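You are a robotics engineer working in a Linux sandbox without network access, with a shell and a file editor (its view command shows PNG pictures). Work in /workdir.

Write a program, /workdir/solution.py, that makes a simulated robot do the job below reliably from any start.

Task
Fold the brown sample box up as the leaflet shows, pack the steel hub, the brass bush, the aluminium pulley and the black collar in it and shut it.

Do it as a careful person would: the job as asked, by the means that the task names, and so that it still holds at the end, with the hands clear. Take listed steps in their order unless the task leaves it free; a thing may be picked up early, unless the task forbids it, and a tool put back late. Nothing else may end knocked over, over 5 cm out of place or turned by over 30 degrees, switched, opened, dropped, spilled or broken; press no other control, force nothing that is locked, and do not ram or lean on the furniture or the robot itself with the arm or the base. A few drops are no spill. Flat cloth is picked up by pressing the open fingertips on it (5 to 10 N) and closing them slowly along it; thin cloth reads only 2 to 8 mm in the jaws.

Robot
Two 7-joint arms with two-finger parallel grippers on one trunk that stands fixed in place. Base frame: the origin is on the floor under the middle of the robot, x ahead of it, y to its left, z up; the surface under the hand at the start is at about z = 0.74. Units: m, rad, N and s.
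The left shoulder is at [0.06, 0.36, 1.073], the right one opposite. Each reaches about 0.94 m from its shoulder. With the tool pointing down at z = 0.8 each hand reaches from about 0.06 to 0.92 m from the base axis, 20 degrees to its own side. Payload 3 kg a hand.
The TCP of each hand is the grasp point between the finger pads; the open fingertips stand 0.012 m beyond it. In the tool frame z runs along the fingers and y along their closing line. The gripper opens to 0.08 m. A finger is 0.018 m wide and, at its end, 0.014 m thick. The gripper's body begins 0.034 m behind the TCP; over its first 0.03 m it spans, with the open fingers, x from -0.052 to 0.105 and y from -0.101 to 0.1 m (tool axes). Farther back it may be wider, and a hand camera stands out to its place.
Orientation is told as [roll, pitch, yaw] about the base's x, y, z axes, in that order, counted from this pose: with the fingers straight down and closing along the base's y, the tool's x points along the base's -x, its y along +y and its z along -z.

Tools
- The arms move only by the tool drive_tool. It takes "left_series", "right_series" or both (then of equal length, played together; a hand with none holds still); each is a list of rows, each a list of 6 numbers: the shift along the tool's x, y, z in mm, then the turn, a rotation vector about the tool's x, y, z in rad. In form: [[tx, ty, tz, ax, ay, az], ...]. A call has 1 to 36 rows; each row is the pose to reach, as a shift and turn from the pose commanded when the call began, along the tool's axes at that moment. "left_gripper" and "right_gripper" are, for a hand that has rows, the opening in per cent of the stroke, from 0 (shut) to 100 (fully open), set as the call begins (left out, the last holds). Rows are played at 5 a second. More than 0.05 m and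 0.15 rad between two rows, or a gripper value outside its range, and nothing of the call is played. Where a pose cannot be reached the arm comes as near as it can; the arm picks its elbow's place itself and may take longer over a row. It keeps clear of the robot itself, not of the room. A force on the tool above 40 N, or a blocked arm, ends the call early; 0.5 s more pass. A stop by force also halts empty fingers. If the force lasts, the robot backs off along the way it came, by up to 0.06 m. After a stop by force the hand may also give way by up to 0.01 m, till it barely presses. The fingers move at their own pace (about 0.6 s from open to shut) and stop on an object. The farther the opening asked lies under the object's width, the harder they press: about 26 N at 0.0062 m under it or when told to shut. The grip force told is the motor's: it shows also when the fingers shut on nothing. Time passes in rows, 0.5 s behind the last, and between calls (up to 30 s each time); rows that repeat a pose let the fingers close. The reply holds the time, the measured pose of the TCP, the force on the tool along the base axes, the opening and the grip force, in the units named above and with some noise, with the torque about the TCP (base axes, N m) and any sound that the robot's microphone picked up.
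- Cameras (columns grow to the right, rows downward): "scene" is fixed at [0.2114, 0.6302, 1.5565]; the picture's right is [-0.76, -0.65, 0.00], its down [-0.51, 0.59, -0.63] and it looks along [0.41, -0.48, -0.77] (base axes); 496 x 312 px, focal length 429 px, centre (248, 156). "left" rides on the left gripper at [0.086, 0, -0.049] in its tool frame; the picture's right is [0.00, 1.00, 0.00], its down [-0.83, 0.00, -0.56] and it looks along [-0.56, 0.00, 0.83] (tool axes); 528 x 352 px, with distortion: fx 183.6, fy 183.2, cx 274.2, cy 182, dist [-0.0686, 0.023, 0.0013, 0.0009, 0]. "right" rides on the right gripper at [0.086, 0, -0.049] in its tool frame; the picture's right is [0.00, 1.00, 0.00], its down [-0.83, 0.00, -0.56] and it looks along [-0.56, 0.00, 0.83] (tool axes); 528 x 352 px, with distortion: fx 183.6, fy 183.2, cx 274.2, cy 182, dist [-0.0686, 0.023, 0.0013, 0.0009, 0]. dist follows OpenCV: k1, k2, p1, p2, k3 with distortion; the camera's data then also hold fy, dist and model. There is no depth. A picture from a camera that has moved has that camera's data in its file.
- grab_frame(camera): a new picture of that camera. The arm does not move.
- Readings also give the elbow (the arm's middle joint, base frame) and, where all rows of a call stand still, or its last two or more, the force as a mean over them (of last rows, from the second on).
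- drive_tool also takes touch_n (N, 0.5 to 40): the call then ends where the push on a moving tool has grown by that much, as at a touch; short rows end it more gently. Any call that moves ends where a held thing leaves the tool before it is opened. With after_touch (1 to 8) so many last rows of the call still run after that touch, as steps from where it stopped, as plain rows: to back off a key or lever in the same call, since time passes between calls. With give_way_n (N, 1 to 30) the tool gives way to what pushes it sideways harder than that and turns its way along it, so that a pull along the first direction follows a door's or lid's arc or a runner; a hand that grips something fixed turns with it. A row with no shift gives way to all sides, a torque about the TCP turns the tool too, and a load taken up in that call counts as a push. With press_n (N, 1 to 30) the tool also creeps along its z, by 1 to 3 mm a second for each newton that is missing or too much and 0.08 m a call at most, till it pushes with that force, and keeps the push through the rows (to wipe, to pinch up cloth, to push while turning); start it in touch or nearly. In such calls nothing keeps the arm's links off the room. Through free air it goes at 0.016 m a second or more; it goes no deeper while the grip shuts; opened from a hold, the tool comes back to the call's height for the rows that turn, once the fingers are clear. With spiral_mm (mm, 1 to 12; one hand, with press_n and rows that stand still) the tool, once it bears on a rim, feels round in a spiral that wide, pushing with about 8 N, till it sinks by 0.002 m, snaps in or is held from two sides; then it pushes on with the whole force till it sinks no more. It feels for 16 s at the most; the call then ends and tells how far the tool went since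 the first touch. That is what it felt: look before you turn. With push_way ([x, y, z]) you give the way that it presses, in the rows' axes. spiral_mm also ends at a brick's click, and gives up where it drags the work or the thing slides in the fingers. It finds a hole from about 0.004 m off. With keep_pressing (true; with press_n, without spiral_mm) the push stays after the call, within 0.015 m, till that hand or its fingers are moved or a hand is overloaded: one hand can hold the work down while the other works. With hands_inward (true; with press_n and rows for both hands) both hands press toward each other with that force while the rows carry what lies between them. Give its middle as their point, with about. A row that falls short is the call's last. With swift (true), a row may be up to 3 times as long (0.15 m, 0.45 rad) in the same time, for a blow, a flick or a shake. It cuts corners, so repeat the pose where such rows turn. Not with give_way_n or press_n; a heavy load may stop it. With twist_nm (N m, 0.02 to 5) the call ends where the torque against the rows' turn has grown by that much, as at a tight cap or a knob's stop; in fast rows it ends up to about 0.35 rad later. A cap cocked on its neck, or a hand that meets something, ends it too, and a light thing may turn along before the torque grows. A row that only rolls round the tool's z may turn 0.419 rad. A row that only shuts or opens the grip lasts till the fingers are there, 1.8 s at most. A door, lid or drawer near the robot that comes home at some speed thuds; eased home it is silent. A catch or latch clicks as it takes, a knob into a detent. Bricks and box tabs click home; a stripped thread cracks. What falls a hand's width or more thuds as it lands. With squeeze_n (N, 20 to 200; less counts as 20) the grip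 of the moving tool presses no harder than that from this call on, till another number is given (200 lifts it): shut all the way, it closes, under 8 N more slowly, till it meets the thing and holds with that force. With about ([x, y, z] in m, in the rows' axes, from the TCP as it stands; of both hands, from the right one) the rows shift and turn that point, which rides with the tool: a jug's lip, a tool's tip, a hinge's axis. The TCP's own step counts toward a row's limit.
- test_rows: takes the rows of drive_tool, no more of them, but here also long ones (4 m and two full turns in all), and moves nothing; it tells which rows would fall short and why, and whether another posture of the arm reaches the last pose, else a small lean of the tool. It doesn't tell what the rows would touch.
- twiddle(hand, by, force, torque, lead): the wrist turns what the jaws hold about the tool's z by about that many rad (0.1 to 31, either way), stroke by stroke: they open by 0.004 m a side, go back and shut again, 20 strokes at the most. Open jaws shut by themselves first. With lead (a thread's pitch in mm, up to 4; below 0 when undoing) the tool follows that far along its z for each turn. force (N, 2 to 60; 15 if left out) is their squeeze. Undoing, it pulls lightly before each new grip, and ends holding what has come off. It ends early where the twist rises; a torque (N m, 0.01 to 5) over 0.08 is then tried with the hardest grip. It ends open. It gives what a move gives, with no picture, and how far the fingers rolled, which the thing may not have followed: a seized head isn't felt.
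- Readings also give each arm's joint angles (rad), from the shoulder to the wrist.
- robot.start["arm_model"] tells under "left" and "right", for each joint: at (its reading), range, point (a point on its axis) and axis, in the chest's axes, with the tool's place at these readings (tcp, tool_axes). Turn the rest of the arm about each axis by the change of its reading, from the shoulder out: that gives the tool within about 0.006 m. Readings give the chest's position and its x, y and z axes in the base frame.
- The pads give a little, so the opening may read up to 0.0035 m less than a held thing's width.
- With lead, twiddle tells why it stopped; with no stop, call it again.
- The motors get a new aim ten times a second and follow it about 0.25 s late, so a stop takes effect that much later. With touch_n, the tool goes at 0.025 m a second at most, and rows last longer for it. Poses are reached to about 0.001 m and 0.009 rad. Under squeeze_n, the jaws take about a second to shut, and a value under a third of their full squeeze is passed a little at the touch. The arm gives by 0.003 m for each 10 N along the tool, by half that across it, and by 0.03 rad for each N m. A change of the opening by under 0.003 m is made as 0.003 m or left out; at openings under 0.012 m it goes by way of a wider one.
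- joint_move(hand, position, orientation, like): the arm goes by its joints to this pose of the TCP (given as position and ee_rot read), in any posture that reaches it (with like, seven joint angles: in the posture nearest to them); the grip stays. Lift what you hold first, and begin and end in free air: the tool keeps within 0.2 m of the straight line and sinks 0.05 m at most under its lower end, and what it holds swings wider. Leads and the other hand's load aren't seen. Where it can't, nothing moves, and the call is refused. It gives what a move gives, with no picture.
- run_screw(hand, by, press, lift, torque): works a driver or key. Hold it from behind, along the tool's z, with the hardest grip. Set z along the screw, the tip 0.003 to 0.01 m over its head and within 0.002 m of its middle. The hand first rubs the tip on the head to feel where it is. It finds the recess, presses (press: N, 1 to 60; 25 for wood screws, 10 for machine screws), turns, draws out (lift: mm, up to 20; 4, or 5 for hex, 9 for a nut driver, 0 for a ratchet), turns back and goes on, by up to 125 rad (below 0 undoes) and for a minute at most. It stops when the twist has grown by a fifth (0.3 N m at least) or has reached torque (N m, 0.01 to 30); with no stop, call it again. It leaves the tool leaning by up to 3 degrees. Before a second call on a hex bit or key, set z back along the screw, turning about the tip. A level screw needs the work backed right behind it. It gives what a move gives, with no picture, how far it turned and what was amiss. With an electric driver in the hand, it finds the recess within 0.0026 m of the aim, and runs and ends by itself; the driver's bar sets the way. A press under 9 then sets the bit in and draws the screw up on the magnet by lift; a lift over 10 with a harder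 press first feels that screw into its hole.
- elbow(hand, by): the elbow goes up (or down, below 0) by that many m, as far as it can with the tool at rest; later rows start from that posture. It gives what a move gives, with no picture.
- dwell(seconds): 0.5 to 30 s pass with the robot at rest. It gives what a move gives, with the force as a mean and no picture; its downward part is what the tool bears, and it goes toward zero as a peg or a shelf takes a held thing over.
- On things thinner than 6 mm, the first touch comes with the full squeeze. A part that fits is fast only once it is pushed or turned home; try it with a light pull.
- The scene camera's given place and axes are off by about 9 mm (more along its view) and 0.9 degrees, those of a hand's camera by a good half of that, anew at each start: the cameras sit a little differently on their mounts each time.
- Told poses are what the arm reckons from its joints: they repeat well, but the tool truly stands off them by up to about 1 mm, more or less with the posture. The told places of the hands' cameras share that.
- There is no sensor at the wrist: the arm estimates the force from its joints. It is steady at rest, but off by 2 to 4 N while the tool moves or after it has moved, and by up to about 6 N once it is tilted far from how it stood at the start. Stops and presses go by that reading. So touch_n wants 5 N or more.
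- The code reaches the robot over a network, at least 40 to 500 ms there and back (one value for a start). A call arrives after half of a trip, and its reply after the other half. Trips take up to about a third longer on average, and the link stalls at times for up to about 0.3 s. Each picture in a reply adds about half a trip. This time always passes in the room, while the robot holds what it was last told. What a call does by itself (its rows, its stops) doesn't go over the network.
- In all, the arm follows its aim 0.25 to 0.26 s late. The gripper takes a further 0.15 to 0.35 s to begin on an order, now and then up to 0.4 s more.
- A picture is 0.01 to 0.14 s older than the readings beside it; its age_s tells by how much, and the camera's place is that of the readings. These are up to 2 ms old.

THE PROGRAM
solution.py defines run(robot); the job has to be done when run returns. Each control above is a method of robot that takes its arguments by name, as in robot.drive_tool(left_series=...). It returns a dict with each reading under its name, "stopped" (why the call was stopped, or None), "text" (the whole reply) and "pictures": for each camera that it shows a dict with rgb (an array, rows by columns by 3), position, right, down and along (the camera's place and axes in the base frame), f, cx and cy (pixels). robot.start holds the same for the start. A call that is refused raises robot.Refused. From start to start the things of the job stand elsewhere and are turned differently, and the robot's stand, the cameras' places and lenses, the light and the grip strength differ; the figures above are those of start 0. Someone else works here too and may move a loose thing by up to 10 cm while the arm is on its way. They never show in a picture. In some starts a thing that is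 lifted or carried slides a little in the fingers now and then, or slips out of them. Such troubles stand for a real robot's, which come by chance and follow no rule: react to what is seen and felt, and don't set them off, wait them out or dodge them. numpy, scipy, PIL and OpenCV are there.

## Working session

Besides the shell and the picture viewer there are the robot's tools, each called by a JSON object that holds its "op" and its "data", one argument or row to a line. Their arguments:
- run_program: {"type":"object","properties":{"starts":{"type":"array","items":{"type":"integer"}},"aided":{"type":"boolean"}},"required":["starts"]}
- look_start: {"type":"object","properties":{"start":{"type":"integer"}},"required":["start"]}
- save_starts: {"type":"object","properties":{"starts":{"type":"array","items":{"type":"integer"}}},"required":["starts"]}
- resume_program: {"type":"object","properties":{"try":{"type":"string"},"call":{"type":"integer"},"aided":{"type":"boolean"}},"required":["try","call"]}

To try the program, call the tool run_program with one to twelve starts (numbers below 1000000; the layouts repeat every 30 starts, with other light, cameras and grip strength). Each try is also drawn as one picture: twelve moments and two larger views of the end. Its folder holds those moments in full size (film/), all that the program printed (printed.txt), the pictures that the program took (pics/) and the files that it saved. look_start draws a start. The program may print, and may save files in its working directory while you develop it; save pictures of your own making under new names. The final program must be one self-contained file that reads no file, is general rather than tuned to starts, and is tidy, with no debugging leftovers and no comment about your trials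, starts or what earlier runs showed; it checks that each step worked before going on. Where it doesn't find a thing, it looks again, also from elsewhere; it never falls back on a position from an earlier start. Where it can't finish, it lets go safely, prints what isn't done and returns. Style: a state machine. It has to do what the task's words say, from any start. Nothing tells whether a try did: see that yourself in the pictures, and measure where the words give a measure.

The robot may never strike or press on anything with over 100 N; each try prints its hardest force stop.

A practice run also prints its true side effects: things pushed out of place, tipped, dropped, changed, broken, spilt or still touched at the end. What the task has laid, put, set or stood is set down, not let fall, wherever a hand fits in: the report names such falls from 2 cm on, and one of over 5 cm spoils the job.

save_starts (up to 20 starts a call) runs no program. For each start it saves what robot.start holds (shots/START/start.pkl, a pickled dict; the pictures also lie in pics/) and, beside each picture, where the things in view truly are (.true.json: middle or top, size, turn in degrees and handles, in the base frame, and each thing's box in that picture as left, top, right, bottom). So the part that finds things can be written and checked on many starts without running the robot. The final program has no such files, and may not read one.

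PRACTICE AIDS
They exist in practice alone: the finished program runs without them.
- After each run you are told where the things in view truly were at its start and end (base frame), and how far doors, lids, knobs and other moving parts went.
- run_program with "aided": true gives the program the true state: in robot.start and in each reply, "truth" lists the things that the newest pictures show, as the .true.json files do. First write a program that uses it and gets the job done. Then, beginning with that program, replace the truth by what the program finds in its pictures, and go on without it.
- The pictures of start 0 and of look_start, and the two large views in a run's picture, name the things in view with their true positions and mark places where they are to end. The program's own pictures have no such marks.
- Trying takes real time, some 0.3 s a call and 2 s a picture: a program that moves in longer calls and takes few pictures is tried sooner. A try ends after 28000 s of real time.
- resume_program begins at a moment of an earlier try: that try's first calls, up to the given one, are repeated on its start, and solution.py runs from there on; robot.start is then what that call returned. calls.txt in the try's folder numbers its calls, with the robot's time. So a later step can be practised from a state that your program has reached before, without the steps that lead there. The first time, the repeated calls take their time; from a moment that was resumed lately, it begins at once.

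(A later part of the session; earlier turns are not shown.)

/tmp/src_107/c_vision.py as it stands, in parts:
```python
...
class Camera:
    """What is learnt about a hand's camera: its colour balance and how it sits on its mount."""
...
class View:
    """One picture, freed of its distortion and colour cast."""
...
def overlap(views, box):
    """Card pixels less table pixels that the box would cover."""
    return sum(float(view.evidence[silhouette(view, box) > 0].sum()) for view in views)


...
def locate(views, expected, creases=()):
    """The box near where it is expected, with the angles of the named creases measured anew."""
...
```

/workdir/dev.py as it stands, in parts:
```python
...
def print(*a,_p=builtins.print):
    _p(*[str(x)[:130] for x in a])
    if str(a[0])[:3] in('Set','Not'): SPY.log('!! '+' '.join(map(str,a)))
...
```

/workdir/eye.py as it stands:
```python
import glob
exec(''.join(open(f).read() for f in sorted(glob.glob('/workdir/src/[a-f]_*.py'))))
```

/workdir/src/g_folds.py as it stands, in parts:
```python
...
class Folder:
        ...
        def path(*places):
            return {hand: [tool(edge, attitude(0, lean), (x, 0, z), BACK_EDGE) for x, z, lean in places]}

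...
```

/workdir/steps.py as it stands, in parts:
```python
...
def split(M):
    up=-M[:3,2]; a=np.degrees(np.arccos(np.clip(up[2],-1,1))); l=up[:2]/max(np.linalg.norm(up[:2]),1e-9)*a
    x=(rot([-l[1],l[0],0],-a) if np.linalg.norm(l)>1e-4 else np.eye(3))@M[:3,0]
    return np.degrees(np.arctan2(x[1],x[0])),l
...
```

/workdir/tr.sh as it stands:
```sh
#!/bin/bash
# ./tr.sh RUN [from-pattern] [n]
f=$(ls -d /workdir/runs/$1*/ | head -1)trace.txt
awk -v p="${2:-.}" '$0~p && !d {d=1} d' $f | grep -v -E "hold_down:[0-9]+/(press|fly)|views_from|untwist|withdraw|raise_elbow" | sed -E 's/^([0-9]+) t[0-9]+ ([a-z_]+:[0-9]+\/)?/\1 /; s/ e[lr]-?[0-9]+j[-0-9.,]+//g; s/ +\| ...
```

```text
truly, at the start (base frame, m): brown sample box middle [0.568, 0.276, 0.741], turned -8.0 degrees; steel hub middle [0.838, -0.129, 0.75], turned 171.0 degrees; brown sample box inside top [0.568, 0.278, 0.743], turned -8.0 degrees; brass bush middle [0.666, -0.1, 0.75], turned 51.0 degrees; aluminium pulley middle [0.679, -0.171, 0.75], turned 167.0 degrees; black collar middle [0.807, 0.081, 0.748], turned -126.0 degrees; brown sample box back wall middle [0.581, 0.376, 0.741], turned to -0.0 degrees (shut 90.0, open 0.0); brown sample box right side middle [0.678, 0.262, 0.741], turned to 0.0 degrees (shut 90.0, open 0.0); brown sample box right back ear middle [0.691, 0.361, 0.741], turned to 0.0 degrees (shut 90.0, open 0.0); brown sample box left side middle [0.458, 0.291, 0.741], turned to 0.0 degrees (shut 90.0, open 0.0); brown sample box front wall middle [0.555, 0.176, 0.741], turned to -0.0 degrees (shut 90.0, open 0.0); brown sample box left back ear middle [0.472, 0.39, 0.741], turned to 0.0 degrees (shut 90.0, open 0.0); brown sample box wall top middle [0.551, 0.149, 0.741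], turned to -0.0 degrees (shut 90.0, open 0.0); brown sample box right front ear middle [0.664, 0.16, 0.741], turned to -0.0 degrees (shut 90.0, open 0.0); brown sample box lid middle [0.594, 0.471, 0.741], turned to 0.0 degrees (shut 90.0, open 0.0); brown sample box left front ear middle [0.445, 0.189, 0.741], turned to -0.0 degrees (shut 90.0, open 0.0)
truly, at the end (base frame, m): brown sample box middle [0.539, -0.136, 0.741], turned -29.0 degrees; steel hub middle [0.557, -0.18, 0.753], turned 134.0 degrees; brown sample box inside top [0.54, -0.134, 0.743], turned -29.0 degrees; brass bush middle [0.618, -0.147, 0.758], turned 61.0 degrees; aluminium pulley middle [0.493, -0.145, 0.753], turned 67.0 degrees; black collar middle [0.522, -0.095, 0.751], turned -158.0 degrees; brown sample box left lid wing middle [0.545, 0.04, 0.837], turned to 91.7 degrees (shut 90.0, open 0.0); brown sample box lid flap middle [0.645, 0.052, 0.888], turned to 58.2 degrees (shut 90.0, open 0.0)
truly, parts that move: brown sample box back wall turns from 90 (shut) to 0 (open) degrees: -0 at the start, -1 to 42.1 on the way, 42 at the end; brown sample box right side turns from 90 (shut) to 0 (open) degrees: 0 at the start, 0 to 142.3 on the way, 88.6 at the end; brown sample box right back ear turns from 90 (shut) to 0 (open) degrees: 0 at the start, -13.1 to 141.8 on the way, 84.7 at the end; brown sample box left side turns from 90 (shut) to 0 (open) degrees: 0 at the start, 0 to 144.1 on the way, 88.8 at the end; brown sample box front wall turns from 90 (shut) to 0 (open) degrees: -0 at the start, -0 to 91.3 on the way, 89.5 at the end; brown sample box left back ear turns from 90 (shut) to 0 (open) degrees: 0 at the start, -17.9 to 140.5 on the way, 84.9 at the end; brown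 sample box wall top turns from 90 (shut) to 0 (open) degrees: -0 at the start, -0.2 to 79.6 on the way, 78.6 at the end; brown sample box right front ear turns from 90 (shut) to 0 (open) degrees: -0 at the start, -12.8 to 141.5 on the way, 89.6 at the end
Setback while laying the blank ready: stopped in row 2 (right hand): the held thing left the tool; the commanded pose is now the m
Setback while packing the parts: stopped in row 9 (right hand): the held thing left the tool; the commanded pose is now the measur
Setback while packing the parts: a part was not found
Setback while packing the parts: a part was not found
Setback while packing the parts: a part was not found
Not done: packing the parts, shutting the lid
[696] end Ls89 Rs89 Lf90 Rf90 Lb85 Rb85 F90 Top79 In100 B44 Lw92 Rw94 Fl58 clicks2 [ 37.1 -29.8  13. ] [74.4 28.7 18. ] [-35.9 -30

start 18: the program ran to its end; ended at 1722 s after 686 calls; force stops 0; side effects: none; picture: runs/107_start18/film.png
truly, at the start (base frame, m): brown sample box middle [0.547, 0.159, 0.741], turned 11.0 degrees; steel hub middle [0.616, -0.334, 0.75], turned -52.0 degrees; brown sample box inside top [0.547, 0.16, 0.743], turned 11.0 degrees; brass bush middle [0.715, -0.135, 0.75], turned 71.0 degrees; aluminium pulley middle [0.603, -0.241, 0.75], turned 172.0 degrees; black collar middle [0.48, -0.101, 0.748], turned 61.0 degrees; brown sample box right side middle [0.656, 0.18, 0.741], turned to 0.0 degrees (shut 90.0, open 0.0); brown sample box back wall middle [0.528, 0.258, 0.741], turned to -0.0 degrees (shut 90.0, open 0.0); brown sample box front wall middle [0.566, 0.06, 0.741], turned to -0.0 degrees (shut 90.0, open 0.0); brown sample box right back ear middle [0.636, 0.278, 0.741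], turned to 0.0 degrees (shut 90.0, open 0.0); brown sample box right front ear middle [0.675, 0.079, 0.741], turned to -0.0 degrees (shut 90.0, open 0.0); brown sample box wall top middle [0.571, 0.033, 0.741], turned to -0.0 degrees (shut 90.0, open 0.0); brown sample box left side middle [0.438, 0.138, 0.741], turned to 0.0 degrees (shut 90.0, open 0.0); brown sample box inner wall middle [0.576, 0.006, 0.741], turned to 0.0 degrees (shut 90.0, open 0.0); brown sample box left back ear middle [0.42, 0.236, 0.741], turned to 0.0 degrees (shut 90.0, open 0.0); brown sample box left front ear middle [0.458, 0.037, 0.741], turned to -0.0 degrees (shut 90.0, open 0.0)
truly, at the end (base frame, m): brown sample box left lid wing middle [0.363, -0.082, 0.771], turned to 92.2 degrees (shut 90.0, open 0.0); brown sample box right lid wing middle [0.507, -0.156, 0.771], turned to 94.8 degrees (shut 90.0, open 0.0); brown sample box left side middle [0.357, -0.083, 0.766], turned to 89.3 degrees (shut 90.0, open 0.0); brown sample box right side middle [0.511, -0.163, 0.766], turned to 89.3 degrees (shut 90.0, open 0.0); brown sample box lid middle [0.437, -0.116, 0.789], turned to 92.9 degrees (shut 90.0, open 0.0); brown sample box back wall middle [0.469, -0.054, 0.766], turned to 87.4 degrees (shut 90.0, open 0.0); brown sample box wall top middle [0.4, -0.188, 0.79], turned to 78.0 degrees (shut 90.0, open 0.0); brown sample box inner wall middle [0.402, -0.185, 0.767], turned to 101.0 degrees (shut 90.0, open 0.0); brown sample box front wall middle [0.398, -0.191, 0.766], turned to 89.5 degrees (shut 90.0, open 0.0)
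truly, parts that move: brown sample box right side turns from 90 (shut) to 0 (open) degrees: 0 at the start, 0 to 142.7 on the way, 89.3 at the end; brown sample box back wall turns from 90 (shut) to 0 (open) degrees: -0 at the start, -0.8 to 90.5 on the way, 87.4 at the end; brown sample box front wall turns from 90 (shut) to 0 (open) degrees: -0 at the start, -0 to 91.7 on the way, 89.5 at the end; brown sample box right back ear turns from 90 (shut) to 0 (open) degrees: 0 at the start, -14 to 141.5 on the way, 89.4 at the end; brown sample box right front ear turns from 90 (shut) to 0 (open) degrees: -0 at the start, -13.7 to 140.1 on the way, 89.6 at the end; brown sample box wall top turns from 90 (shut) to 0 (open) degrees: -0 at the start, -0.2 to 79.6 on the way, 78 at the end; brown sample box left side turns from 90 (shut) to 0 (open) degrees: 0 at the start, 0 to 143.6 on the way, 89.3 at the end; brown sample box inner wall turns from 90 (shut) to 0 (open) degrees: 0 at the start, 0 to 118 on the way, 101 at the end
Setback while packing the parts: stopped in row 4 (right hand): the held thing left the tool; the commanded pose is now the measur
Setback while packing the parts: the right hand fell short
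The box is folded, packed and shut.
[686] end Ls89 Rs89 Lf90 Rf90 Lb90 Rb89 F90 Top78 In101 B87 Lid93 Lw92 Rw95 Fl87 clicks2 [-36.4  27.1  13. ] [ 37.5 -29.3  13. ] [

start 19: the program ran to its end; ended at 1644 s after 665 calls; force stops 0; side effects: none; picture: runs/107_start19/film.png
truly, at the start (base frame, m): brown sample box middle [0.628, 0.237, 0.741], turned -10.0 degrees; steel hub middle [0.551, -0.001, 0.75], turned 159.0 degrees; brown sample box inside top [0.628, 0.238, 0.743], turned -10.0 degrees; brass bush middle [0.655, -0.061, 0.75], turned -64.0 degrees; aluminium pulley middle [0.536, -0.089, 0.75], turned -105.0 degrees; black collar middle [0.642, -0.253, 0.748], turned 153.0 degrees; brown sample box left side middle [0.519, 0.255, 0.741], turned to 0.0 degrees (shut 90.0, open 0.0); brown sample box left front ear middle [0.502, 0.154, 0.741], turned to -0.0 degrees (shut 90.0, open 0.0); brown sample box front wall middle [0.611, 0.137, 0.741], turned to -0.0 degrees (shut 90.0, open 0.0); brown sample box left back ear middle [0.535, 0.354, 0.741], turned to 0.0 degrees (shut 90.0, open 0.0); brown sample box wall top middle [0.606, 0.11, 0.741], turned to -0.0 degrees (shut 90.0, open 0.0); brown sample box inner wall middle [0.602, 0.084, 0.741], turned to 0.0 degrees (shut 90.0, open 0.0); brown sample box back wall middle [0.644, 0.336, 0.741], turned to -0.0 degrees (shut 90.0, open 0.0); brown sample box right side middle [0.737, 0.218, 0.741], turned to 0.0 degrees (shut 90.0, open 0.0); brown sample box right front ear middle [0.72, 0.117, 0.741], turned to -0.0 degrees (shut 90.0, open 0.0); brown sample box left lid wing middle [0.562, 0.45, 0.741], turned to 0.0 degrees (shut 90.0, open 0.0)
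truly, at the end (base frame, m): brown sample box left lid wing middle [0.45, -0.095, 0.771], turned to 91.1 degrees (shut 90.0, open 0.0); brown sample box right lid wing middle [0.591, -0.176, 0.771], turned to 92.8 degrees (shut 90.0, open 0.0); brown sample box left side middle [0.443, -0.096, 0.766], turned to 89.2 degrees (shut 90.0, open 0.0); brown sample box right side middle [0.594, -0.183, 0.766], turned to 89.2 degrees (shut 90.0, open 0.0); brown sample box lid middle [0.522, -0.133, 0.789], turned to 92.8 degrees (shut 90.0, open 0.0); brown sample box back wall middle [0.557, -0.072, 0.766], turned to 87.4 degrees (shut 90.0, open 0.0); brown sample box wall top middle [0.482, -0.203, 0.79], turned to 84.6 degrees (shut 90.0, open 0.0); brown sample box inner wall middle [0.484, -0.2, 0.766], turned to 94.5 degrees (shut 90.0, open 0.0); brown sample box front wall middle [0.48, -0.206, 0.766], turned to 89.4 degrees (shut 90.0, open 0.0)
truly, parts that move: brown sample box left side turns from 90 (shut) to 0 (open) degrees: 0 at the start, 0 to 142.5 on the way, 89.2 at the end; brown sample box left front ear turns from 90 (shut) to 0 (open) degrees: -0 at the start, -13.4 to 141.6 on the way, 89.6 at the end; brown sample box front wall turns from 90 (shut) to 0 (open) degrees: -0 at the start, -0 to 92.4 on the way, 89.4 at the end; brown sample box left back ear turns from 90 (shut) to 0 (open) degrees: 0 at the start, -13.6 to 143.1 on the way, 89.4 at the end; brown sample box wall top turns from 90 (shut) to 0 (open) degrees: -0 at the start, -0.2 to 90.8 on the way, 84.6 at the end; brown sample box inner wall turns from 90 (shut) to 0 (open) degrees: 0 at the start, 0 to 109.2 on the way, 94.5 at the end; brown sample box back wall turns from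 90 (shut) to 0 (open) degrees: -0 at the start, -0.9 to 90.5 on the way, 87.4 at the end; brown sample box right side turns from 90 (shut) to 0 (open) degrees: 0 at the start, 0 to 141.8 on the way, 89.2 at the end
The box is folded, packed and shut.
[665] end Ls89 Rs89 Lf90 Rf90 Lb89 Rb89 F89 Top85 In94 B87 Lid93 Lw91 Rw93 Fl87 clicks2 [ 36.6 -29.6  13. ] [-38.   30.2  13. ] [-

start 22: the program ran to its end; ended at 1546 s after 650 calls; force stops 0; side effects: none; picture: runs/107_start22/film.png
truly, at the start (base frame, m): brown sample box middle [0.548, 0.173, 0.741], turned -3.0 degrees; steel hub middle [0.46, -0.19, 0.75], turned 139.0 degrees; brown sample box inside top [0.548, 0.174, 0.743], turned -3.0 degrees; brass bush middle [0.571, -0.04, 0.75], turned 148.0 degrees; aluminium pulley middle [0.649, -0.062, 0.75], turned 46.0 degrees; black collar middle [0.419, -0.019, 0.748], turned -56.0 degrees; brown sample box back wall middle [0.553, 0.273, 0.741], turned to -0.0 degrees (shut 90.0, open 0.0); brown sample box right back ear middle [0.664, 0.267, 0.741], turned to 0.0 degrees (shut 90.0, open 0.0); brown sample box right side middle [0.659, 0.167, 0.741], turned to 0.0 degrees (shut 90.0, open 0.0); brown sample box left back ear middle [0.443, 0.278, 0.741], turned to 0.0 degrees (shut 90.0, open 0.0); brown sample box lid middle [0.558, 0.369, 0.741], turned to 0.0 degrees (shut 90.0, open 0.0); brown sample box left side middle [0.438, 0.178, 0.741], turned to 0.0 degrees (shut 90.0, open 0.0); brown sample box right lid wing middle [0.658, 0.367, 0.741], turned to 0.0 degrees (shut 90.0, open 0.0); brown sample box front wall middle [0.543, 0.072, 0.741], turned to -0.0 degrees (shut 90.0, open 0.0); brown sample box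 left lid wing middle [0.458, 0.377, 0.741], turned to 0.0 degrees (shut 90.0, open 0.0); brown sample box wall top middle [0.542, 0.045, 0.741], turned to -0.0 degrees (shut 90.0, open 0.0)
truly, at the end (base frame, m): brown sample box right lid wing middle [0.575, -0.18, 0.772], turned to 93.5 degrees (shut 90.0, open 0.0); brown sample box left lid wing middle [0.431, -0.104, 0.772], turned to 91.2 degrees (shut 90.0, open 0.0); brown sample box right side middle [0.578, -0.186, 0.766], turned to 89.2 degrees (shut 90.0, open 0.0); brown sample box left side middle [0.425, -0.105, 0.766], turned to 89.2 degrees (shut 90.0, open 0.0); brown sample box lid middle [0.505, -0.139, 0.79], turned to 92.4 degrees (shut 90.0, open 0.0); brown sample box back wall middle [0.538, -0.077, 0.766], turned to 87.3 degrees (shut 90.0, open 0.0); brown sample box wall top middle [0.467, -0.21, 0.79], turned to 78.3 degrees (shut 90.0, open 0.0); brown sample box inner wall middle [0.469, -0.207, 0.767], turned to 100.7 degrees (shut 90.0, open 0.0); brown sample box front wall middle [0.465, -0.213, 0.766], turned to 89.5 degrees (shut 90.0, open 0.0); leaflet middle [0.888, 0.163, 0.873], turned -88.0 degrees
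truly, parts that move: brown sample box back wall turns from 90 (shut) to 0 (open) degrees: -0 at the start, -1 to 90.5 on the way, 87.3 at the end; brown sample box right back ear turns from 90 (shut) to 0 (open) degrees: 0 at the start, -12.8 to 139.2 on the way, 89.4 at the end; brown sample box right side turns from 90 (shut) to 0 (open) degrees: 0 at the start, 0 to 142.1 on the way, 89.2 at the end; brown sample box left back ear turns from 90 (shut) to 0 (open) degrees: 0 at the start, -12.2 to 141.4 on the way, 89.4 at the end; brown sample box lid turns from 90 (shut) to 0 (open) degrees: 0 at the start, -0.3 to 92.4 on the way, 92.4 at the end; brown sample box left side turns from 90 (shut) to 0 (open) degrees: 0 at the start, 0 to 141.8 on the way, 89.2 at the end; brown sample box right lid wing turns from 90 (shut) to 0 (open) degrees: 0 at the start, 0 to 157.2 on the way, 93.5 at the end; brown sample box front wall turns from 90 (shut) to 0 (open) degrees: -0 at the start, -0.2 to 92 on the way, 89.5 at the end
The box is folded, packed and shut.
[650] end Ls89 Rs89 Lf90 Rf90 Lb89 Rb89 F90 Top78 In101 B87 Lid92 Lw91 Rw94 Fl87 clicks2 [ 35.4 -26.9  13. ] [-38.9  32.2  13. ] [

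start 23: the program ran to its end; ended at 1737 s after 731 calls; force stops 0; side effects: none; picture: runs/107_start23/film.png
truly, at the start (base frame, m): brown sample box middle [0.538, 0.367, 0.741], turned 136.0 degrees; steel hub middle [0.425, -0.051, 0.75], turned -98.0 degrees; brown sample box inside top [0.537, 0.366, 0.743], turned 136.0 degrees; brass bush middle [0.492, -0.075, 0.75], turned -26.0 degrees; aluminium pulley middle [0.563, -0.062, 0.75], turned 84.0 degrees; black collar middle [0.729, -0.018, 0.748], turned -111.0 degrees; brown sample box right side middle [0.458, 0.444, 0.741], turned to 0.0 degrees (shut 90.0, open 0.0); brown sample box right front ear middle [0.529, 0.518, 0.741], turned to -0.0 degrees (shut 90.0, open 0.0); brown sample box front wall middle [0.608, 0.44, 0.741], turned to -0.0 degrees (shut 90.0, open 0.0); brown sample box left lid wing middle [0.473, 0.154, 0.741], turned to 0.0 degrees (shut 90.0, open 0.0); brown sample box wall top middle [0.627, 0.46, 0.741], turned to -0.0 degrees (shut 90.0, open 0.0); brown sample box right back ear middle [0.389, 0.371, 0.741], turned to 0.0 degrees (shut 90.0, open 0.0); brown sample box inner wall middle [0.645, 0.479, 0.741], turned to 0.0 degrees (shut 90.0, open 0.0); brown sample box back wall middle [0.468, 0.294, 0.741], turned to -0.0 degrees (shut 90.0, open 0.0); brown sample box left side middle [0.618, 0.291, 0.741], turned to 0.0 degrees (shut 90.0, open 0.0); brown sample box lid flap middle [0.34, 0.16, 0.741], turned to 0.0 degrees (shut 90.0, open 0.0)
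truly, at the end (base frame, m): brown sample box inside top [0.436, -0.125, 0.743], turned -26.0 degrees; brown sample box right lid wing middle [0.509, -0.158, 0.771], turned to 95.5 degrees (shut 90.0, open 0.0); brown sample box left lid wing middle [0.364, -0.087, 0.771], turned to 91.1 degrees (shut 90.0, open 0.0); brown sample box right side middle [0.513, -0.165, 0.766], turned to 89.3 degrees (shut 90.0, open 0.0); brown sample box left side middle [0.357, -0.088, 0.766], turned to 89.3 degrees (shut 90.0, open 0.0); brown sample box lid middle [0.438, -0.12, 0.789], turned to 92.9 degrees (shut 90.0, open 0.0); brown sample box back wall middle [0.469, -0.057, 0.766], turned to 87.5 degrees (shut 90.0, open 0.0); brown sample box wall top middle [0.403, -0.193, 0.79], turned to 78.5 degrees (shut 90.0, open 0.0); brown sample box lid flap middle [0.406, -0.185, 0.769], turned to 86.8 degrees (shut 90.0, open 0.0); brown sample box inner wall middle [0.404, -0.189, 0.767], turned to 100.5 degrees (shut 90.0, open 0.0); brown sample box front wall middle [0.401, -0.196, 0.766], turned to 89.5 degrees (shut 90.0, open 0.0)
truly, parts that move: brown sample box right side turns from 90 (shut) to 0 (open) degrees: 0 at the start, 0 to 142.5 on the way, 89.3 at the end; brown sample box right front ear turns from 90 (shut) to 0 (open) degrees: -0 at the start, -13.2 to 141.4 on the way, 89.6 at the end; brown sample box front wall turns from 90 (shut) to 0 (open) degrees: -0 at the start, -0 to 91.7 on the way, 89.5 at the end; brown sample box left lid wing turns from 90 (shut) to 0 (open) degrees: 0 at the start, 0 to 153.2 on the way, 91.1 at the end; brown sample box wall top turns from 90 (shut) to 0 (open) degrees: -0 at the start, -0.2 to 79.4 on the way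, 78.5 at the end; brown sample box right back ear turns from 90 (shut) to 0 (open) degrees: 0 at the start, -13.5 to 140.6 on the way, 89.4 at the end; brown sample box inner wall turns from 90 (shut) to 0 (open) degrees: 0 at the start, 0 to 123.2 on the way, 100.5 at the end; brown sample box back wall turns from 90 (shut) to 0 (open) degrees: -0 at the start, -1 to 90.5 on the way, 87.5 at the end
The box is folded, packed and shut.
[731] end Ls89 Rs89 Lf90 Rf90 Lb89 Rb89 F90 Top78 In100 B88 Lid93 Lw91 Rw96 Fl87 clicks2 [ 35.5 -27.2  13. ] [-37.8  31.6  13. ] [

start 24: the program ran to its end; ended at 1542 s after 649 calls; force stops 0; side effects: none; picture: runs/107_start24/film.png
truly, at the start (base frame, m): brown sample box middle [0.494, 0.268, 0.741], turned 144.0 degrees; steel hub middle [0.589, -0.207, 0.75], turned -152.0 degrees; brown sample box inside top [0.493, 0.266, 0.743], turned 144.0 degrees; brass bush middle [0.423, -0.154, 0.75], turned -126.0 degrees; aluminium pulley middle [0.794, -0.14, 0.75], turned -90.0 degrees; black collar middle [0.513, -0.145, 0.748], turned 125.0 degrees; brown sample box left side middle [0.584, 0.203, 0.741], turned to -0.0 degrees (shut 90.0, open 0.0); brown sample box left back ear middle [0.526, 0.122, 0.741], turned to 0.0 degrees (shut 90.0, open 0.0); brown sample box back wall middle [0.436, 0.186, 0.741], turned to -0.0 degrees (shut 90.0, open 0.0); brown sample box left front ear middle [0.644, 0.287, 0.741], turned to -0.0 degrees (shut 90.0, open 0.0); brown sample box front wall middle [0.553, 0.35, 0.741], turned to -0.0 degrees (shut 90.0, open 0.0); brown sample box left lid wing middle [0.46, 0.047, 0.741], turned to 0.0 degrees (shut 90.0, open 0.0); brown sample box wall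 top middle [0.569, 0.372, 0.741], turned to -0.0 degrees (shut 90.0, open 0.0); brown sample box inner wall middle [0.584, 0.394, 0.741], turned to 0.0 degrees (shut 90.0, open 0.0); brown sample box right side middle [0.404, 0.332, 0.741], turned to 0.0 degrees (shut 90.0, open 0.0); brown sample box lid middle [0.38, 0.108, 0.741], turned to -0.0 degrees (shut 90.0, open 0.0)
truly, at the end (base frame, m): brown sample box left lid wing middle [0.361, -0.086, 0.771], turned to 90.9 degrees (shut 90.0, open 0.0); brown sample box right lid wing middle [0.508, -0.157, 0.771], turned to 93.1 degrees (shut 90.0, open 0.0); brown sample box left side middle [0.355, -0.087, 0.766], turned to 89.3 degrees (shut 90.0, open 0.0); brown sample box right side middle [0.511, -0.163, 0.766], turned to 89.3 degrees (shut 90.0, open 0.0); brown sample box lid middle [0.436, -0.119, 0.789], turned to 93.0 degrees (shut 90.0, open 0.0); brown sample box back wall middle [0.467, -0.055, 0.766], turned to 87.4 degrees (shut 90.0, open 0.0); brown sample box wall top middle [0.401, -0.191, 0.79], turned to 78.2 degrees (shut 90.0, open 0.0); brown sample box inner wall middle [0.403, -0.188, 0.767], turned to 100.7 degrees (shut 90.0, open 0.0); brown sample box front wall middle [0.4, -0.194, 0.766], turned to 89.5 degrees (shut 90.0, open 0.0)
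truly, parts that move: brown sample box left side turns from 90 (shut) to 0 (open) degrees: -0 at the start, -0 to 143.1 on the way, 89.3 at the end; brown sample box left back ear turns from 90 (shut) to 0 (open) degrees: 0 at the start, -14.9 to 143.2 on the way, 89.5 at the end; brown sample box back wall turns from 90 (shut) to 0 (open) degrees: -0 at the start, -0.2 to 90.5 on the way, 87.4 at the end; brown sample box left front ear turns from 90 (shut) to 0 (open) degrees: -0 at the start, -14.6 to 142.9 on the way, 89.6 at the end; brown sample box front wall turns from 90 (shut) to 0 (open) degrees: -0 at the start, -0 to 91.7 on the way, 89.5 at the end; brown sample box left lid wing turns from 90 (shut) to 0 (open) degrees: 0 at the start, 0 to 153.3 on the way, 90.9 at the end; brown sample box wall top turns from 90 (shut) to 0 (open) degrees: -0 at the start, -0.2 to 79.5 on the way, 78.2 at the end; brown sample box inner wall turns from 90 (shut) to 0 (open) degrees: 0 at the start, 0 to 117.1 on the way, 100.7 at the end
The box is folded, packed and shut.
[649] end Ls89 Rs89 Lf90 Rf90 Lb90 Rb89 F90 Top78 In101 B87 Lid93 Lw91 Rw93 Fl87 clicks2 [ 36.  -28.1  13. ] [35.3 28.2 13. ] [-34
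```

```bash
cd /workdir
for s in 7 8 11 12 13 15 18 19 22 23 24; do echo -n "$s: "; awk '/== shut/{d=1} d' runs/107_start$s/trace.txt | grep "look err" | sed -E 's/^# \[[0-9]+\] look err//' | tr '\n' ';' | cut -c1-330; echo; done; echo; ./tr.sh 107_start16 "== pack" 200 170 | grep -B12 -A12 "left the tool" | head -50
```

```text
7: (0.0,-0.2,0.6) fit0.62 B45-3 Lid-0+1;(0.5,-0.7,-0.8) fit0.74 Lid90-0;(0.3,-0.4,-0.7) fit0.82 Lid93-1;

8: (-0.0,-1.2,-0.1) fit0.67 B45-3 Lid0+2;(-0.4,-0.0,0.1) fit0.82 Lid92-10;(-0.2,0.0,0.1) fit0.74 Lid93-9;(-0.1,0.1,0.1) fit0.77 B87+1 Lid93-4;(-0.3,0.2,0.3) fit0.73 Lid93-11;(-0.4,0.2,0.4) fit0.74 B87+1 Lid93-11;(-0.3,0.1,0.1) fit0.73 Lid93-9;(-0.3,0.2,0.3) fit0.74 B87+1 Lid93-11;(-0.3,0.1,0.1) fit0.74 Lid93-9;

11: (0.5,-0.4,0.5) fit0.67 B44-4 Lid-0+3;(0.7,-0.1,-0.3) fit0.84 Lid92+2;(0.6,-0.1,-0.6) fit0.84 Lid93-4;

12: (-1.1,-0.2,0.2) fit0.67 B45-6 Lid-0+3;(-1.3,0.1,-0.1) fit0.84 Lid91+0;(-1.2,0.4,-0.2) fit0.84 Lid94-5;

13: (0.6,0.6,0.6) fit0.65 B44-4 Lid-0+3;(1.1,0.3,-0.0) fit0.72 Lid88+2;(0.9,0.4,0.1) fit0.79 Lid91+0;

15: (0.5,-0.1,0.7) fit0.66 B44-3 Lid-0+2;(1.0,-0.4,-0.4) fit0.77 Lid90+0;(0.7,-0.2,-0.2) fit0.81 Lid92-3;

18: (-0.0,-0.0,0.1) fit0.69 B44-3 Lid-0+2;(-0.8,-0.2,-0.0) fit0.80 Lid91-1;(-0.9,-0.2,-0.0) fit0.83 Lid93-4;

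19: (-1.1,-0.2,0.1) fit0.70 B43-2 Lid-0+1;(-0.7,-0.2,0.3) fit0.86 Lid92-1;(-0.3,-0.5,0.3) fit0.87 Lid93-1;

22: (-0.6,0.3,0.1) fit0.67 B44-4 Lid-0+3;(-0.6,0.8,-0.5) fit0.85 Lid91-0;(-0.3,1.0,-0.6) fit0.86 Lid92-1;

23: (-0.5,-0.8,0.6) fit0.66 B45-4 Lid-0+3;(-0.4,0.4,-0.4) fit0.80 Lid91-0;(-0.9,0.5,-0.4) fit0.81 Lid93-3;

24: (-0.3,-0.6,0.1) fit0.67 B44-3 Lid-0+2;(-0.4,-0.4,0.1) fit0.82 Lid91-0;(-0.2,-0.5,0.1) fit0.75 Lid93-4;


# [590] part brass bush [-0.6  0. ]
591 grasp:1455 R(192.7,93.7,59.8)F(-1,0,0)w50
592 grasp:1456 R(192.4,93.4,11.3)F(-0,-0,0)w50
593 grasp:1458 R(192.6,93.8,4.3)F(0,1,0)w50
594 grip:715 R(192.6,93.8,4.3)F(0,1,0)w32
   brass bush -> [ 753. -148.   22.]
595 grasp:1462 R(192.4,93.7,15.7)F(-1,0,-1)w32
   brass bush -> [ 752. -148.   74.]
596 rise:721 R(192.2,93.1,67.2)F(-1,0,-1)w32
   brass bush -> [ 721. -205.   74.]
597 pack_part:1535 R(191.9,28.1,67.5)F(-0,1,-1)w32
   brass bush -> [ 618. -147.   18.]
598 fly:676 R(37.0,28.5,68.1)F(-0,0,0)w2.2g0 |   STOP stopped in row 9 (right hand): the held thing left the tool; the commanded pose is now the measured one
!! Setback while packing the parts: stopped in row 9 (right hand): the held thing left the tool; the commanded pose is now the measured one
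# [601] == pack Ls89 Rs89 Lf90 Rf90 Lb85 Rb85 F90 Top79 In100 B42 Lw92 Rw94 Fl58
# [605] look err(-1.0,0.2,-0.2) fit0.63 B44-2
606 fly:676 L(-305.5,282.3,450.2)F(-0,-0,-2)w80 | B42 
# [608] part in box aluminium pulley [0.8 0.5]
# [608] part in box steel hub [0.4 0.3]
# [608] part in box None None
# [614] look err(-0.3,0.4,-0.3) fit0.96 
# [614] spots 4
615 fly:676 R(243.2,-6.4,150.5)F(-0,-1,-1)w80
# [617] part black collar [ 0.  -0.8]
618 grasp:1455 R(247.1,-4.9,60.8)F(-1,-2,0)w59
619 grasp:1456 R(247.3,-4.8,11.4)F(-1,0,0)w59
```

```bash
cd /workdir; ./tr.sh 107_start18 "== pack" 300 170 | grep -B7 -A5 "^!!" | head -40; python3 - <<'E'
import pickle,cv2,numpy as np
R=pickle.load(open('runs/107_start16/rec.pkl','rb')); a=[r for r in R if r['kind']=='part' and r['floor']][-1]['pics'][0][1]['rgb']
R=pickle.load(open('runs/107_start8/rec.pkl','rb')); r=[r for r in R if r['kind']=='locate'][-1]
cv2.imwrite('/tmp/d.png',np.hstack([a]+[p[1]['rgb'] for p in r['pics']])[...,::-1])
E
```

```text
552 grasp:1456 R(262.9,-106.9,12.0)F(-1,1,1)w66
553 grasp:1458 R(262.3,-107.0,3.9)F(-0,1,3)w66
554 grip:715 R(262.5,-107.0,4.0)F(-1,0,3)w47
   steel hub -> [ 617. -334.   22.]
555 grasp:1462 R(262.3,-106.0,16.7)F(-0,0,-3)w47
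   steel hub -> [ 606. -331.   10.]
556 rise:721 R(262.4,-107.0,54.4)F(-1,1,-1)w38 |   STOP stopped in row 4 (right hand): the held thing left the tool; the commanded pose is now the measured one
!! Setback while packing the parts: stopped in row 4 (right hand): the held thing left the tool; the commanded pose is now the measured one
# [559] == pack Ls89 Rs89 Lf90 Rf90 Lb85 Rb85 F90 Top78 In101 B42 Lw92 Rw95 Fl57
560 rise:721 R(294.5,-168.8,178.4)F(-0,-0,-1)w0
# [564] look err(-0.3,0.1,-0.1) fit0.68 B44-2
565 fly:676 L(-194.7,327.4,449.8)F(-1,1,-0)w80 | B42 
# [567] part in box aluminium pulley [ 0.4 -0.4]
--
615 pack_part:1535 R(187.9,28.1,68.3)F(-1,2,-1)w38
   black collar -> [ 477. -112.   65.]
616 fly:676 R(39.5,25.6,68.0)F(0,1,-2)w38
   black collar -> [ 477. -112.   14.]
617 put:1471 R(39.2,25.8,17.4)F(-2,1,1)w38
618 put:1472 R(39.4,26.4,14.3)F(-4,-4,21)w38
619 grip:715 R(37.1,26.5,14.3)F(-1,-0,2)w45
!! Setback while packing the parts: the right hand fell short
# [622] == pack Ls89 Rs88 Lf90 Rf90 Lb85 Rb85 F90 Top78 In101 B42 Lw92 Rw95 Fl57
623 rise:721 R(66.9,-36.5,178.1)F(0,1,-3)w53
# [627] look err(0.1,-0.2,0.2) fit0.68 B44-2
628 fly:676 L(-196.5,326.5,449.5)F(-1,1,-0)w80 | B42 
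# [630] part in box aluminium pulley [ 0. -1.]
```

View /tmp/d.png

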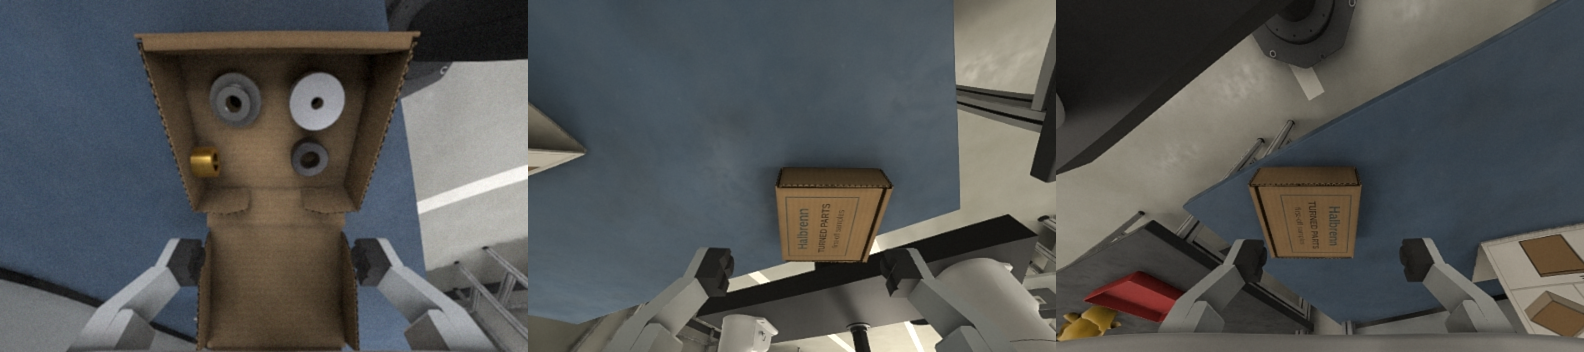

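```bash
cd /workdir; ls -l --time-style=+%H:%M runs/107_start8/trace.txt runs/107_start13/trace.txt runs/107_start13/film.png | cut -c30-; sed -n 60,190p src/c_vision.py
```

```text
289 00:00 runs/107_start13/film.png
524 04:25 runs/107_start13/trace.txt
402 04:32 runs/107_start8/trace.txt

def silhouette(view, box):
    mask = np.zeros(view.tint.shape, np.uint8)
    corners = [carry(matrix, points) for matrix, points in zip(panel_frames(box), CORNERS)]
    pixels = np.round(8 * view.project(np.concatenate(corners))).astype(np.int32)
    for panel in np.split(pixels, np.cumsum([len(points) for points in corners])[:-1]):
        cv2.fillConvexPoly(mask, cv2.convexHull(panel), 1, shift=3)
    return mask


def overlap(views, box):
    """Card pixels less table pixels that the box would cover."""
    return sum(float(view.evidence[silhouette(view, box) > 0].sum()) for view in views)


def climb(score, values, keys, steps):
    """Pattern search: changes one value at a time while the score grows."""
    best = score(values)
    for step in steps:
        improved = True
        while improved:
            improved = False
            for key in keys:
                for sign in (1, -1):
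                    trial = {**values, key: values[key] + sign * step * (0.4 if key == 'yaw' else 1)}
                    result = score(trial)
                    if result > best:
                        best, values, improved = result, trial, True
                        break
    return values, best


def contours(view, box):
    """The rim samples that bound the box in a view.

    Gives their numbers, pixels and outward normals, and whether the table lies behind them.
    """
    frames = panel_frames(box)
    eye = view.place()[:3, 3]
    points = edge_points(frames)
    ways = np.einsum('nij,nj->ni', frames[EDGE_PANEL, :3, :3], EDGE_WAY)
    aside = np.cross(points - eye, ways)
    aside /= np.linalg.norm(aside, axis=1, keepdims=True)
    behind = [first_hit(frames, eye, points + sign * 0.25 * aside) for sign in (1, -1)]
    aside[behind[1] > behind[0]] *= -1
    pixels = view.project(points)
    chosen = np.flatnonzero((np.maximum(*behind) > 7) & (np.abs(np.minimum(*behind)) < 4) & view.holds(pixels, 6))
    points, pixels, aside = points[chosen], pixels[chosen], aside[chosen]
    normals = (view.project(points + ways[chosen]) - pixels)[:, ::-1] * (1, -1)
    normals *= np.sign(((view.project(points + aside) - pixels) * normals).sum(axis=1, keepdims=True))
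    normals /= np.linalg.norm(normals, axis=1, keepdims=True) + 1e-9
    pixel_size = np.linalg.norm(points - eye, axis=1, keepdims=True) / view.focal[0]
    free = np.isinf(first_hit(frames, eye, points + 3 * pixel_size * aside)) & np.isinf(np.maximum(*behind)[chosen])
    return chosen, pixels, normals, free


def border_offsets(view, pixels, normals, reach):
    """How far along each normal card gives way to table; nan where it doesn't."""
    offsets = np.arange(-reach - 2.5, reach + 2.6, 0.5)
    tints = sample(view.tint, pixels[:, None] + offsets[:, None] * normals[:, None])
    inside, outside = tints[:, :-10], tints[:, 10:]
    contrast = np.where((inside > CARD_TINT) & (outside < TABLE_TINT), tints[:, 3:-7] - tints[:, 7:-3], 0)
    rows, best = np.arange(len(pixels)), contrast.argmax(axis=1)
    window = tints[rows[:, None], best[:, None] + np.arange(11)]
    share = np.clip((window - window[:, -1:]) / (window[:, :1] - window[:, -1:] + 1e-6), 0, 1)
    found = offsets[best] + 0.5 * (share.sum(axis=1) - 0.5) - 0.25
    return np.where(contrast[rows, best] > 0.05, found, np.nan)


def matches(view, box, reach):
    """The rim samples whose edge was found: (numbers, found pixels, normals), and how many were sought."""
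    chosen, pixels, normals, free = contours(view, box)
    chosen, pixels, normals = chosen[free], pixels[free], normals[free]
    if not len(chosen):
        return (chosen, pixels, normals), 0
    offsets = border_offsets(view, pixels, normals, reach)
    good = np.isfinite(offsets)
    return (chosen[good], (pixels + offsets[:, None] * normals)[good], normals[good]), len(chosen)


def refine(views, box, keys, cameras=(), reaches=(7, 3, 2)):
    """Fits the named values, and the mounts of the given cameras, to the edges in the views.

    Gives the box and the share of its outline that lies on an edge.
    """
    spread = np.array([50.0] * len(keys) + [4, 4, 4, 0.5, 0.5, 0.5] * len(cameras))
    prior = np.array([box[key] for key in keys] + [0.0] * 6 * len(cameras))
    values = np.concatenate([prior[:len(keys)]] + [camera.mount for camera in cameras])

    def misses(trial, found):
        frames = panel_frames({**box, **dict(zip(keys, trial))})
        mounts = dict(zip(cameras, trial[len(keys):].reshape(-1, 6)))
        return np.concatenate([
            ((view.project(edge_points(frames, chosen), mounts.get(view.camera)) - pixels) * normals).sum(axis=1)
            for view, (chosen, pixels, normals) in zip(views, found)])

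    for reach in reaches:
        found, sought = zip(*(matches(view, box, reach) for view in views))
        values = least_squares(lambda trial: np.append(misses(trial, found), 2 * (trial - prior) / spread), values,
                               loss='soft_l1', f_scale=reach / 5, max_nfev=15).x
        box = {**box, **dict(zip(keys, values))}
        for camera, mount in zip(cameras, values[len(keys):].reshape(-1, 6)):
            camera.mount = mount
    return box, (np.abs(misses(values, found)) < 1.5).sum() / max(sum(sought), 50)


def search(views, box):
    """A box of this shape, wherever it lies."""
    def score(trial):
        return overlap(views, trial)

    guesses = [climb(score, {**box, 'x': 520, 'y': y, 'yaw': yaw}, POSE, (40, 20))
               for y in (-150, 50, 300) for yaw in range(0, 360, 60)]
    return climb(score, max(guesses, key=lambda guess: guess[1])[0], POSE, (10, 5, 2.5))[0]


def locate(views, expected, creases=()):
    """The box near where it is expected, with the angles of the named creases measured anew."""
    def score(trial):
        return overlap(views, trial) - sum(abs(trial[name] - expected[name]) for name in creases)

    box = expected
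    for _ in range(2):
        box, _ = climb(score, box, POSE, (16, 8, 4, 2))
        for name in creases:
            box = max(({**box, name: angle} for angle in (box[name], *range(0, 115, 6))), key=score)
    return refine(views, box, POSE + tuple(creases))
```

```bash
cd /workdir; cat > v/lid1.py <<'E'
import sys,pickle,glob; sys.path.insert(0,'/workdir')
from eye import *
for f in sorted(glob.glob('/workdir/runs/10[137]_*/rec.pkl')):
    o=''
    for r in [r for r in pickle.load(open(f,'rb')) if r['kind']=='locate' and r['true']['lid']>60 and tuple(r['creases'])==('lid',)][:2]:
        V={}
        for h,p in r['pics']: c=Camera(); c.balance,c.mount=r['cams'][h]; V[h]=View(c,p)
        o+=f" | B{r['true']['back']:.0f} L{r['true']['lid']:.0f}:"
        for vs in (list(V.values()),[V['left']],[V['right']]): o+=f" {locate(vs,r['prior'],r['creases'])[0]['lid']:.0f}"
    if o: print(f.split('/')[-2],o,flush=True)
E
time python3 v/lid1.py
```

```text
101_start10  | B87 L91: 91 91 87 | B87 L93: 92 91 96
101_start17  | B88 L90: 90 90 91 | B88 L93: 91 88 91
101_start20  | B87 L92: 91 91 90 | B87 L93: 91 92 92
101_start5  | B90 L90: 93 90 98 | B90 L91: 91 85 93
101_start6  | B89 L91: 91 91 84 | B88 L92: 88 93 84
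101_start9  | B87 L91: 91 93 90 | B87 L93: 87 91 84
103_start0  | B87 L91: 91 93 99 | B87 L93: 92 90 95
103_start14  | B87 L92: 90 97 103 | B87 L93: 92 90 104
103_start20  | B87 L92: 88 93 90 | B87 L93: 91 91 90
103_start25  | B87 L91: 91 91 84 | B87 L93: 90 90 84
103_start26  | B87 L91: 91 98 89 | B87 L93: 85 92 89
103_start28  | B89 L89: 90 91 84 | B89 L92: 92 91 84
103_start3  | B87 L92: 91 91 90 | B87 L93: 91 90 89
103_start4  | B87 L92: 91 93 92 | B87 L92: 91 91 97
107_start11  | B87 L92: 94 94 92 | B87 L93: 89 90 96
107_start12  | B88 L91: 91 91 84 | B88 L94: 89 94 90
107_start13  | B89 L88: 90 90 84 | B89 L91: 91 88 84
107_start15  | B88 L90: 91 91 84 | B88 L92: 89 89 84
107_start18  | B87 L91: 91 91 84 | B87 L93: 89 93 84
107_start19  | B87 L92: 91 90 94 | B87 L93: 92 92 98
107_start22  | B87 L91: 91 96 87 | B87 L92: 91 93 89
107_start23  | B88 L91: 91 91 84 | B88 L93: 90 91 92
107_start24  | B87 L91: 91 92 84 | B87 L93: 89 91 84
107_start7  | B88 L90: 90 91 84 | B87 L93: 92 92 84
107_start8  | B87 L92: 82 91 84 | B87 L93: 84 87 84
real	0m26.342s
user	0m21.602s
sys	0m1.610s
```

```bash
cd /workdir; cat > v/lid1.py <<'E'
import sys,pickle,glob; sys.path.insert(0,'/workdir')
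from eye import *
for f in sorted(glob.glob('/workdir/runs/10[137]_*/rec.pkl')):
    o=''
    for r in [r for r in pickle.load(open(f,'rb')) if r['kind']=='locate' and r['true']['lid']>60 and tuple(r['creases'])==('lid',)][:2]:
        V={}
        for h,p in r['pics']: c=Camera(); c.balance,c.mount=r['cams'][h]; V[h]=View(c,p)
        o+=f" | {r['true']['back']+r['true']['lid']:.0f}:"
        for cr in (('lid',),('back','lid')):
            b=locate(list(V.values()),r['prior'],cr)[0]
            a=max(range(92,40,-1),key=lambda a: overlap([V['left']],{**b,'lid':a})+3*a); o+=f" {b['back']:.0f}+{a}"
    if o: print(f.split('/')[-2][:3],f.split('/')[-2][9:],o,flush=True)
E
python3 v/lid1.py
```

```text
101 10  | 178: 88+92 88+92 | 180: 88+92 88+92
101 17  | 177: 88+92 88+92 | 181: 88+92 88+92
101 20  | 179: 88+92 87+92 | 180: 88+92 88+92
101 5  | 180: 88+92 91+92 | 181: 88+92 90+92
101 6  | 179: 88+92 90+92 | 180: 88+92 89+92
101 9  | 179: 88+92 88+92 | 181: 88+92 88+92
103 0  | 178: 88+92 88+92 | 180: 88+92 88+92
103 14  | 180: 88+92 88+92 | 180: 88+92 88+92
103 20  | 180: 88+92 88+92 | 180: 88+92 87+92
103 25  | 178: 88+92 89+92 | 180: 88+92 89+92
103 26  | 178: 88+92 88+92 | 180: 88+92 88+92
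103 28  | 178: 88+92 90+92 | 180: 88+92 89+92
103 3  | 179: 88+92 87+92 | 180: 88+92 87+92
103 4  | 179: 88+92 88+92 | 180: 88+92 88+92
107 11  | 179: 88+92 88+92 | 180: 88+92 88+92
107 12  | 178: 88+92 88+92 | 181: 88+92 88+92
107 13  | 178: 88+92 91+92 | 180: 88+92 91+92
107 15  | 179: 88+92 89+92 | 180: 88+92 89+92
107 18  | 178: 88+92 88+92 | 180: 88+92 88+92
107 19  | 179: 88+92 88+92 | 180: 88+92 88+92
107 22  | 179: 88+92 88+92 | 180: 88+92 88+92
107 23  | 179: 88+92 89+92 | 180: 88+92 88+92
107 24  | 178: 88+92 88+92 | 180: 88+92 88+92
107 7  | 178: 88+92 88+92 | 180: 88+92 89+92
107 8  | 179: 88+92 88+92 | 180: 88+92 88+92
```

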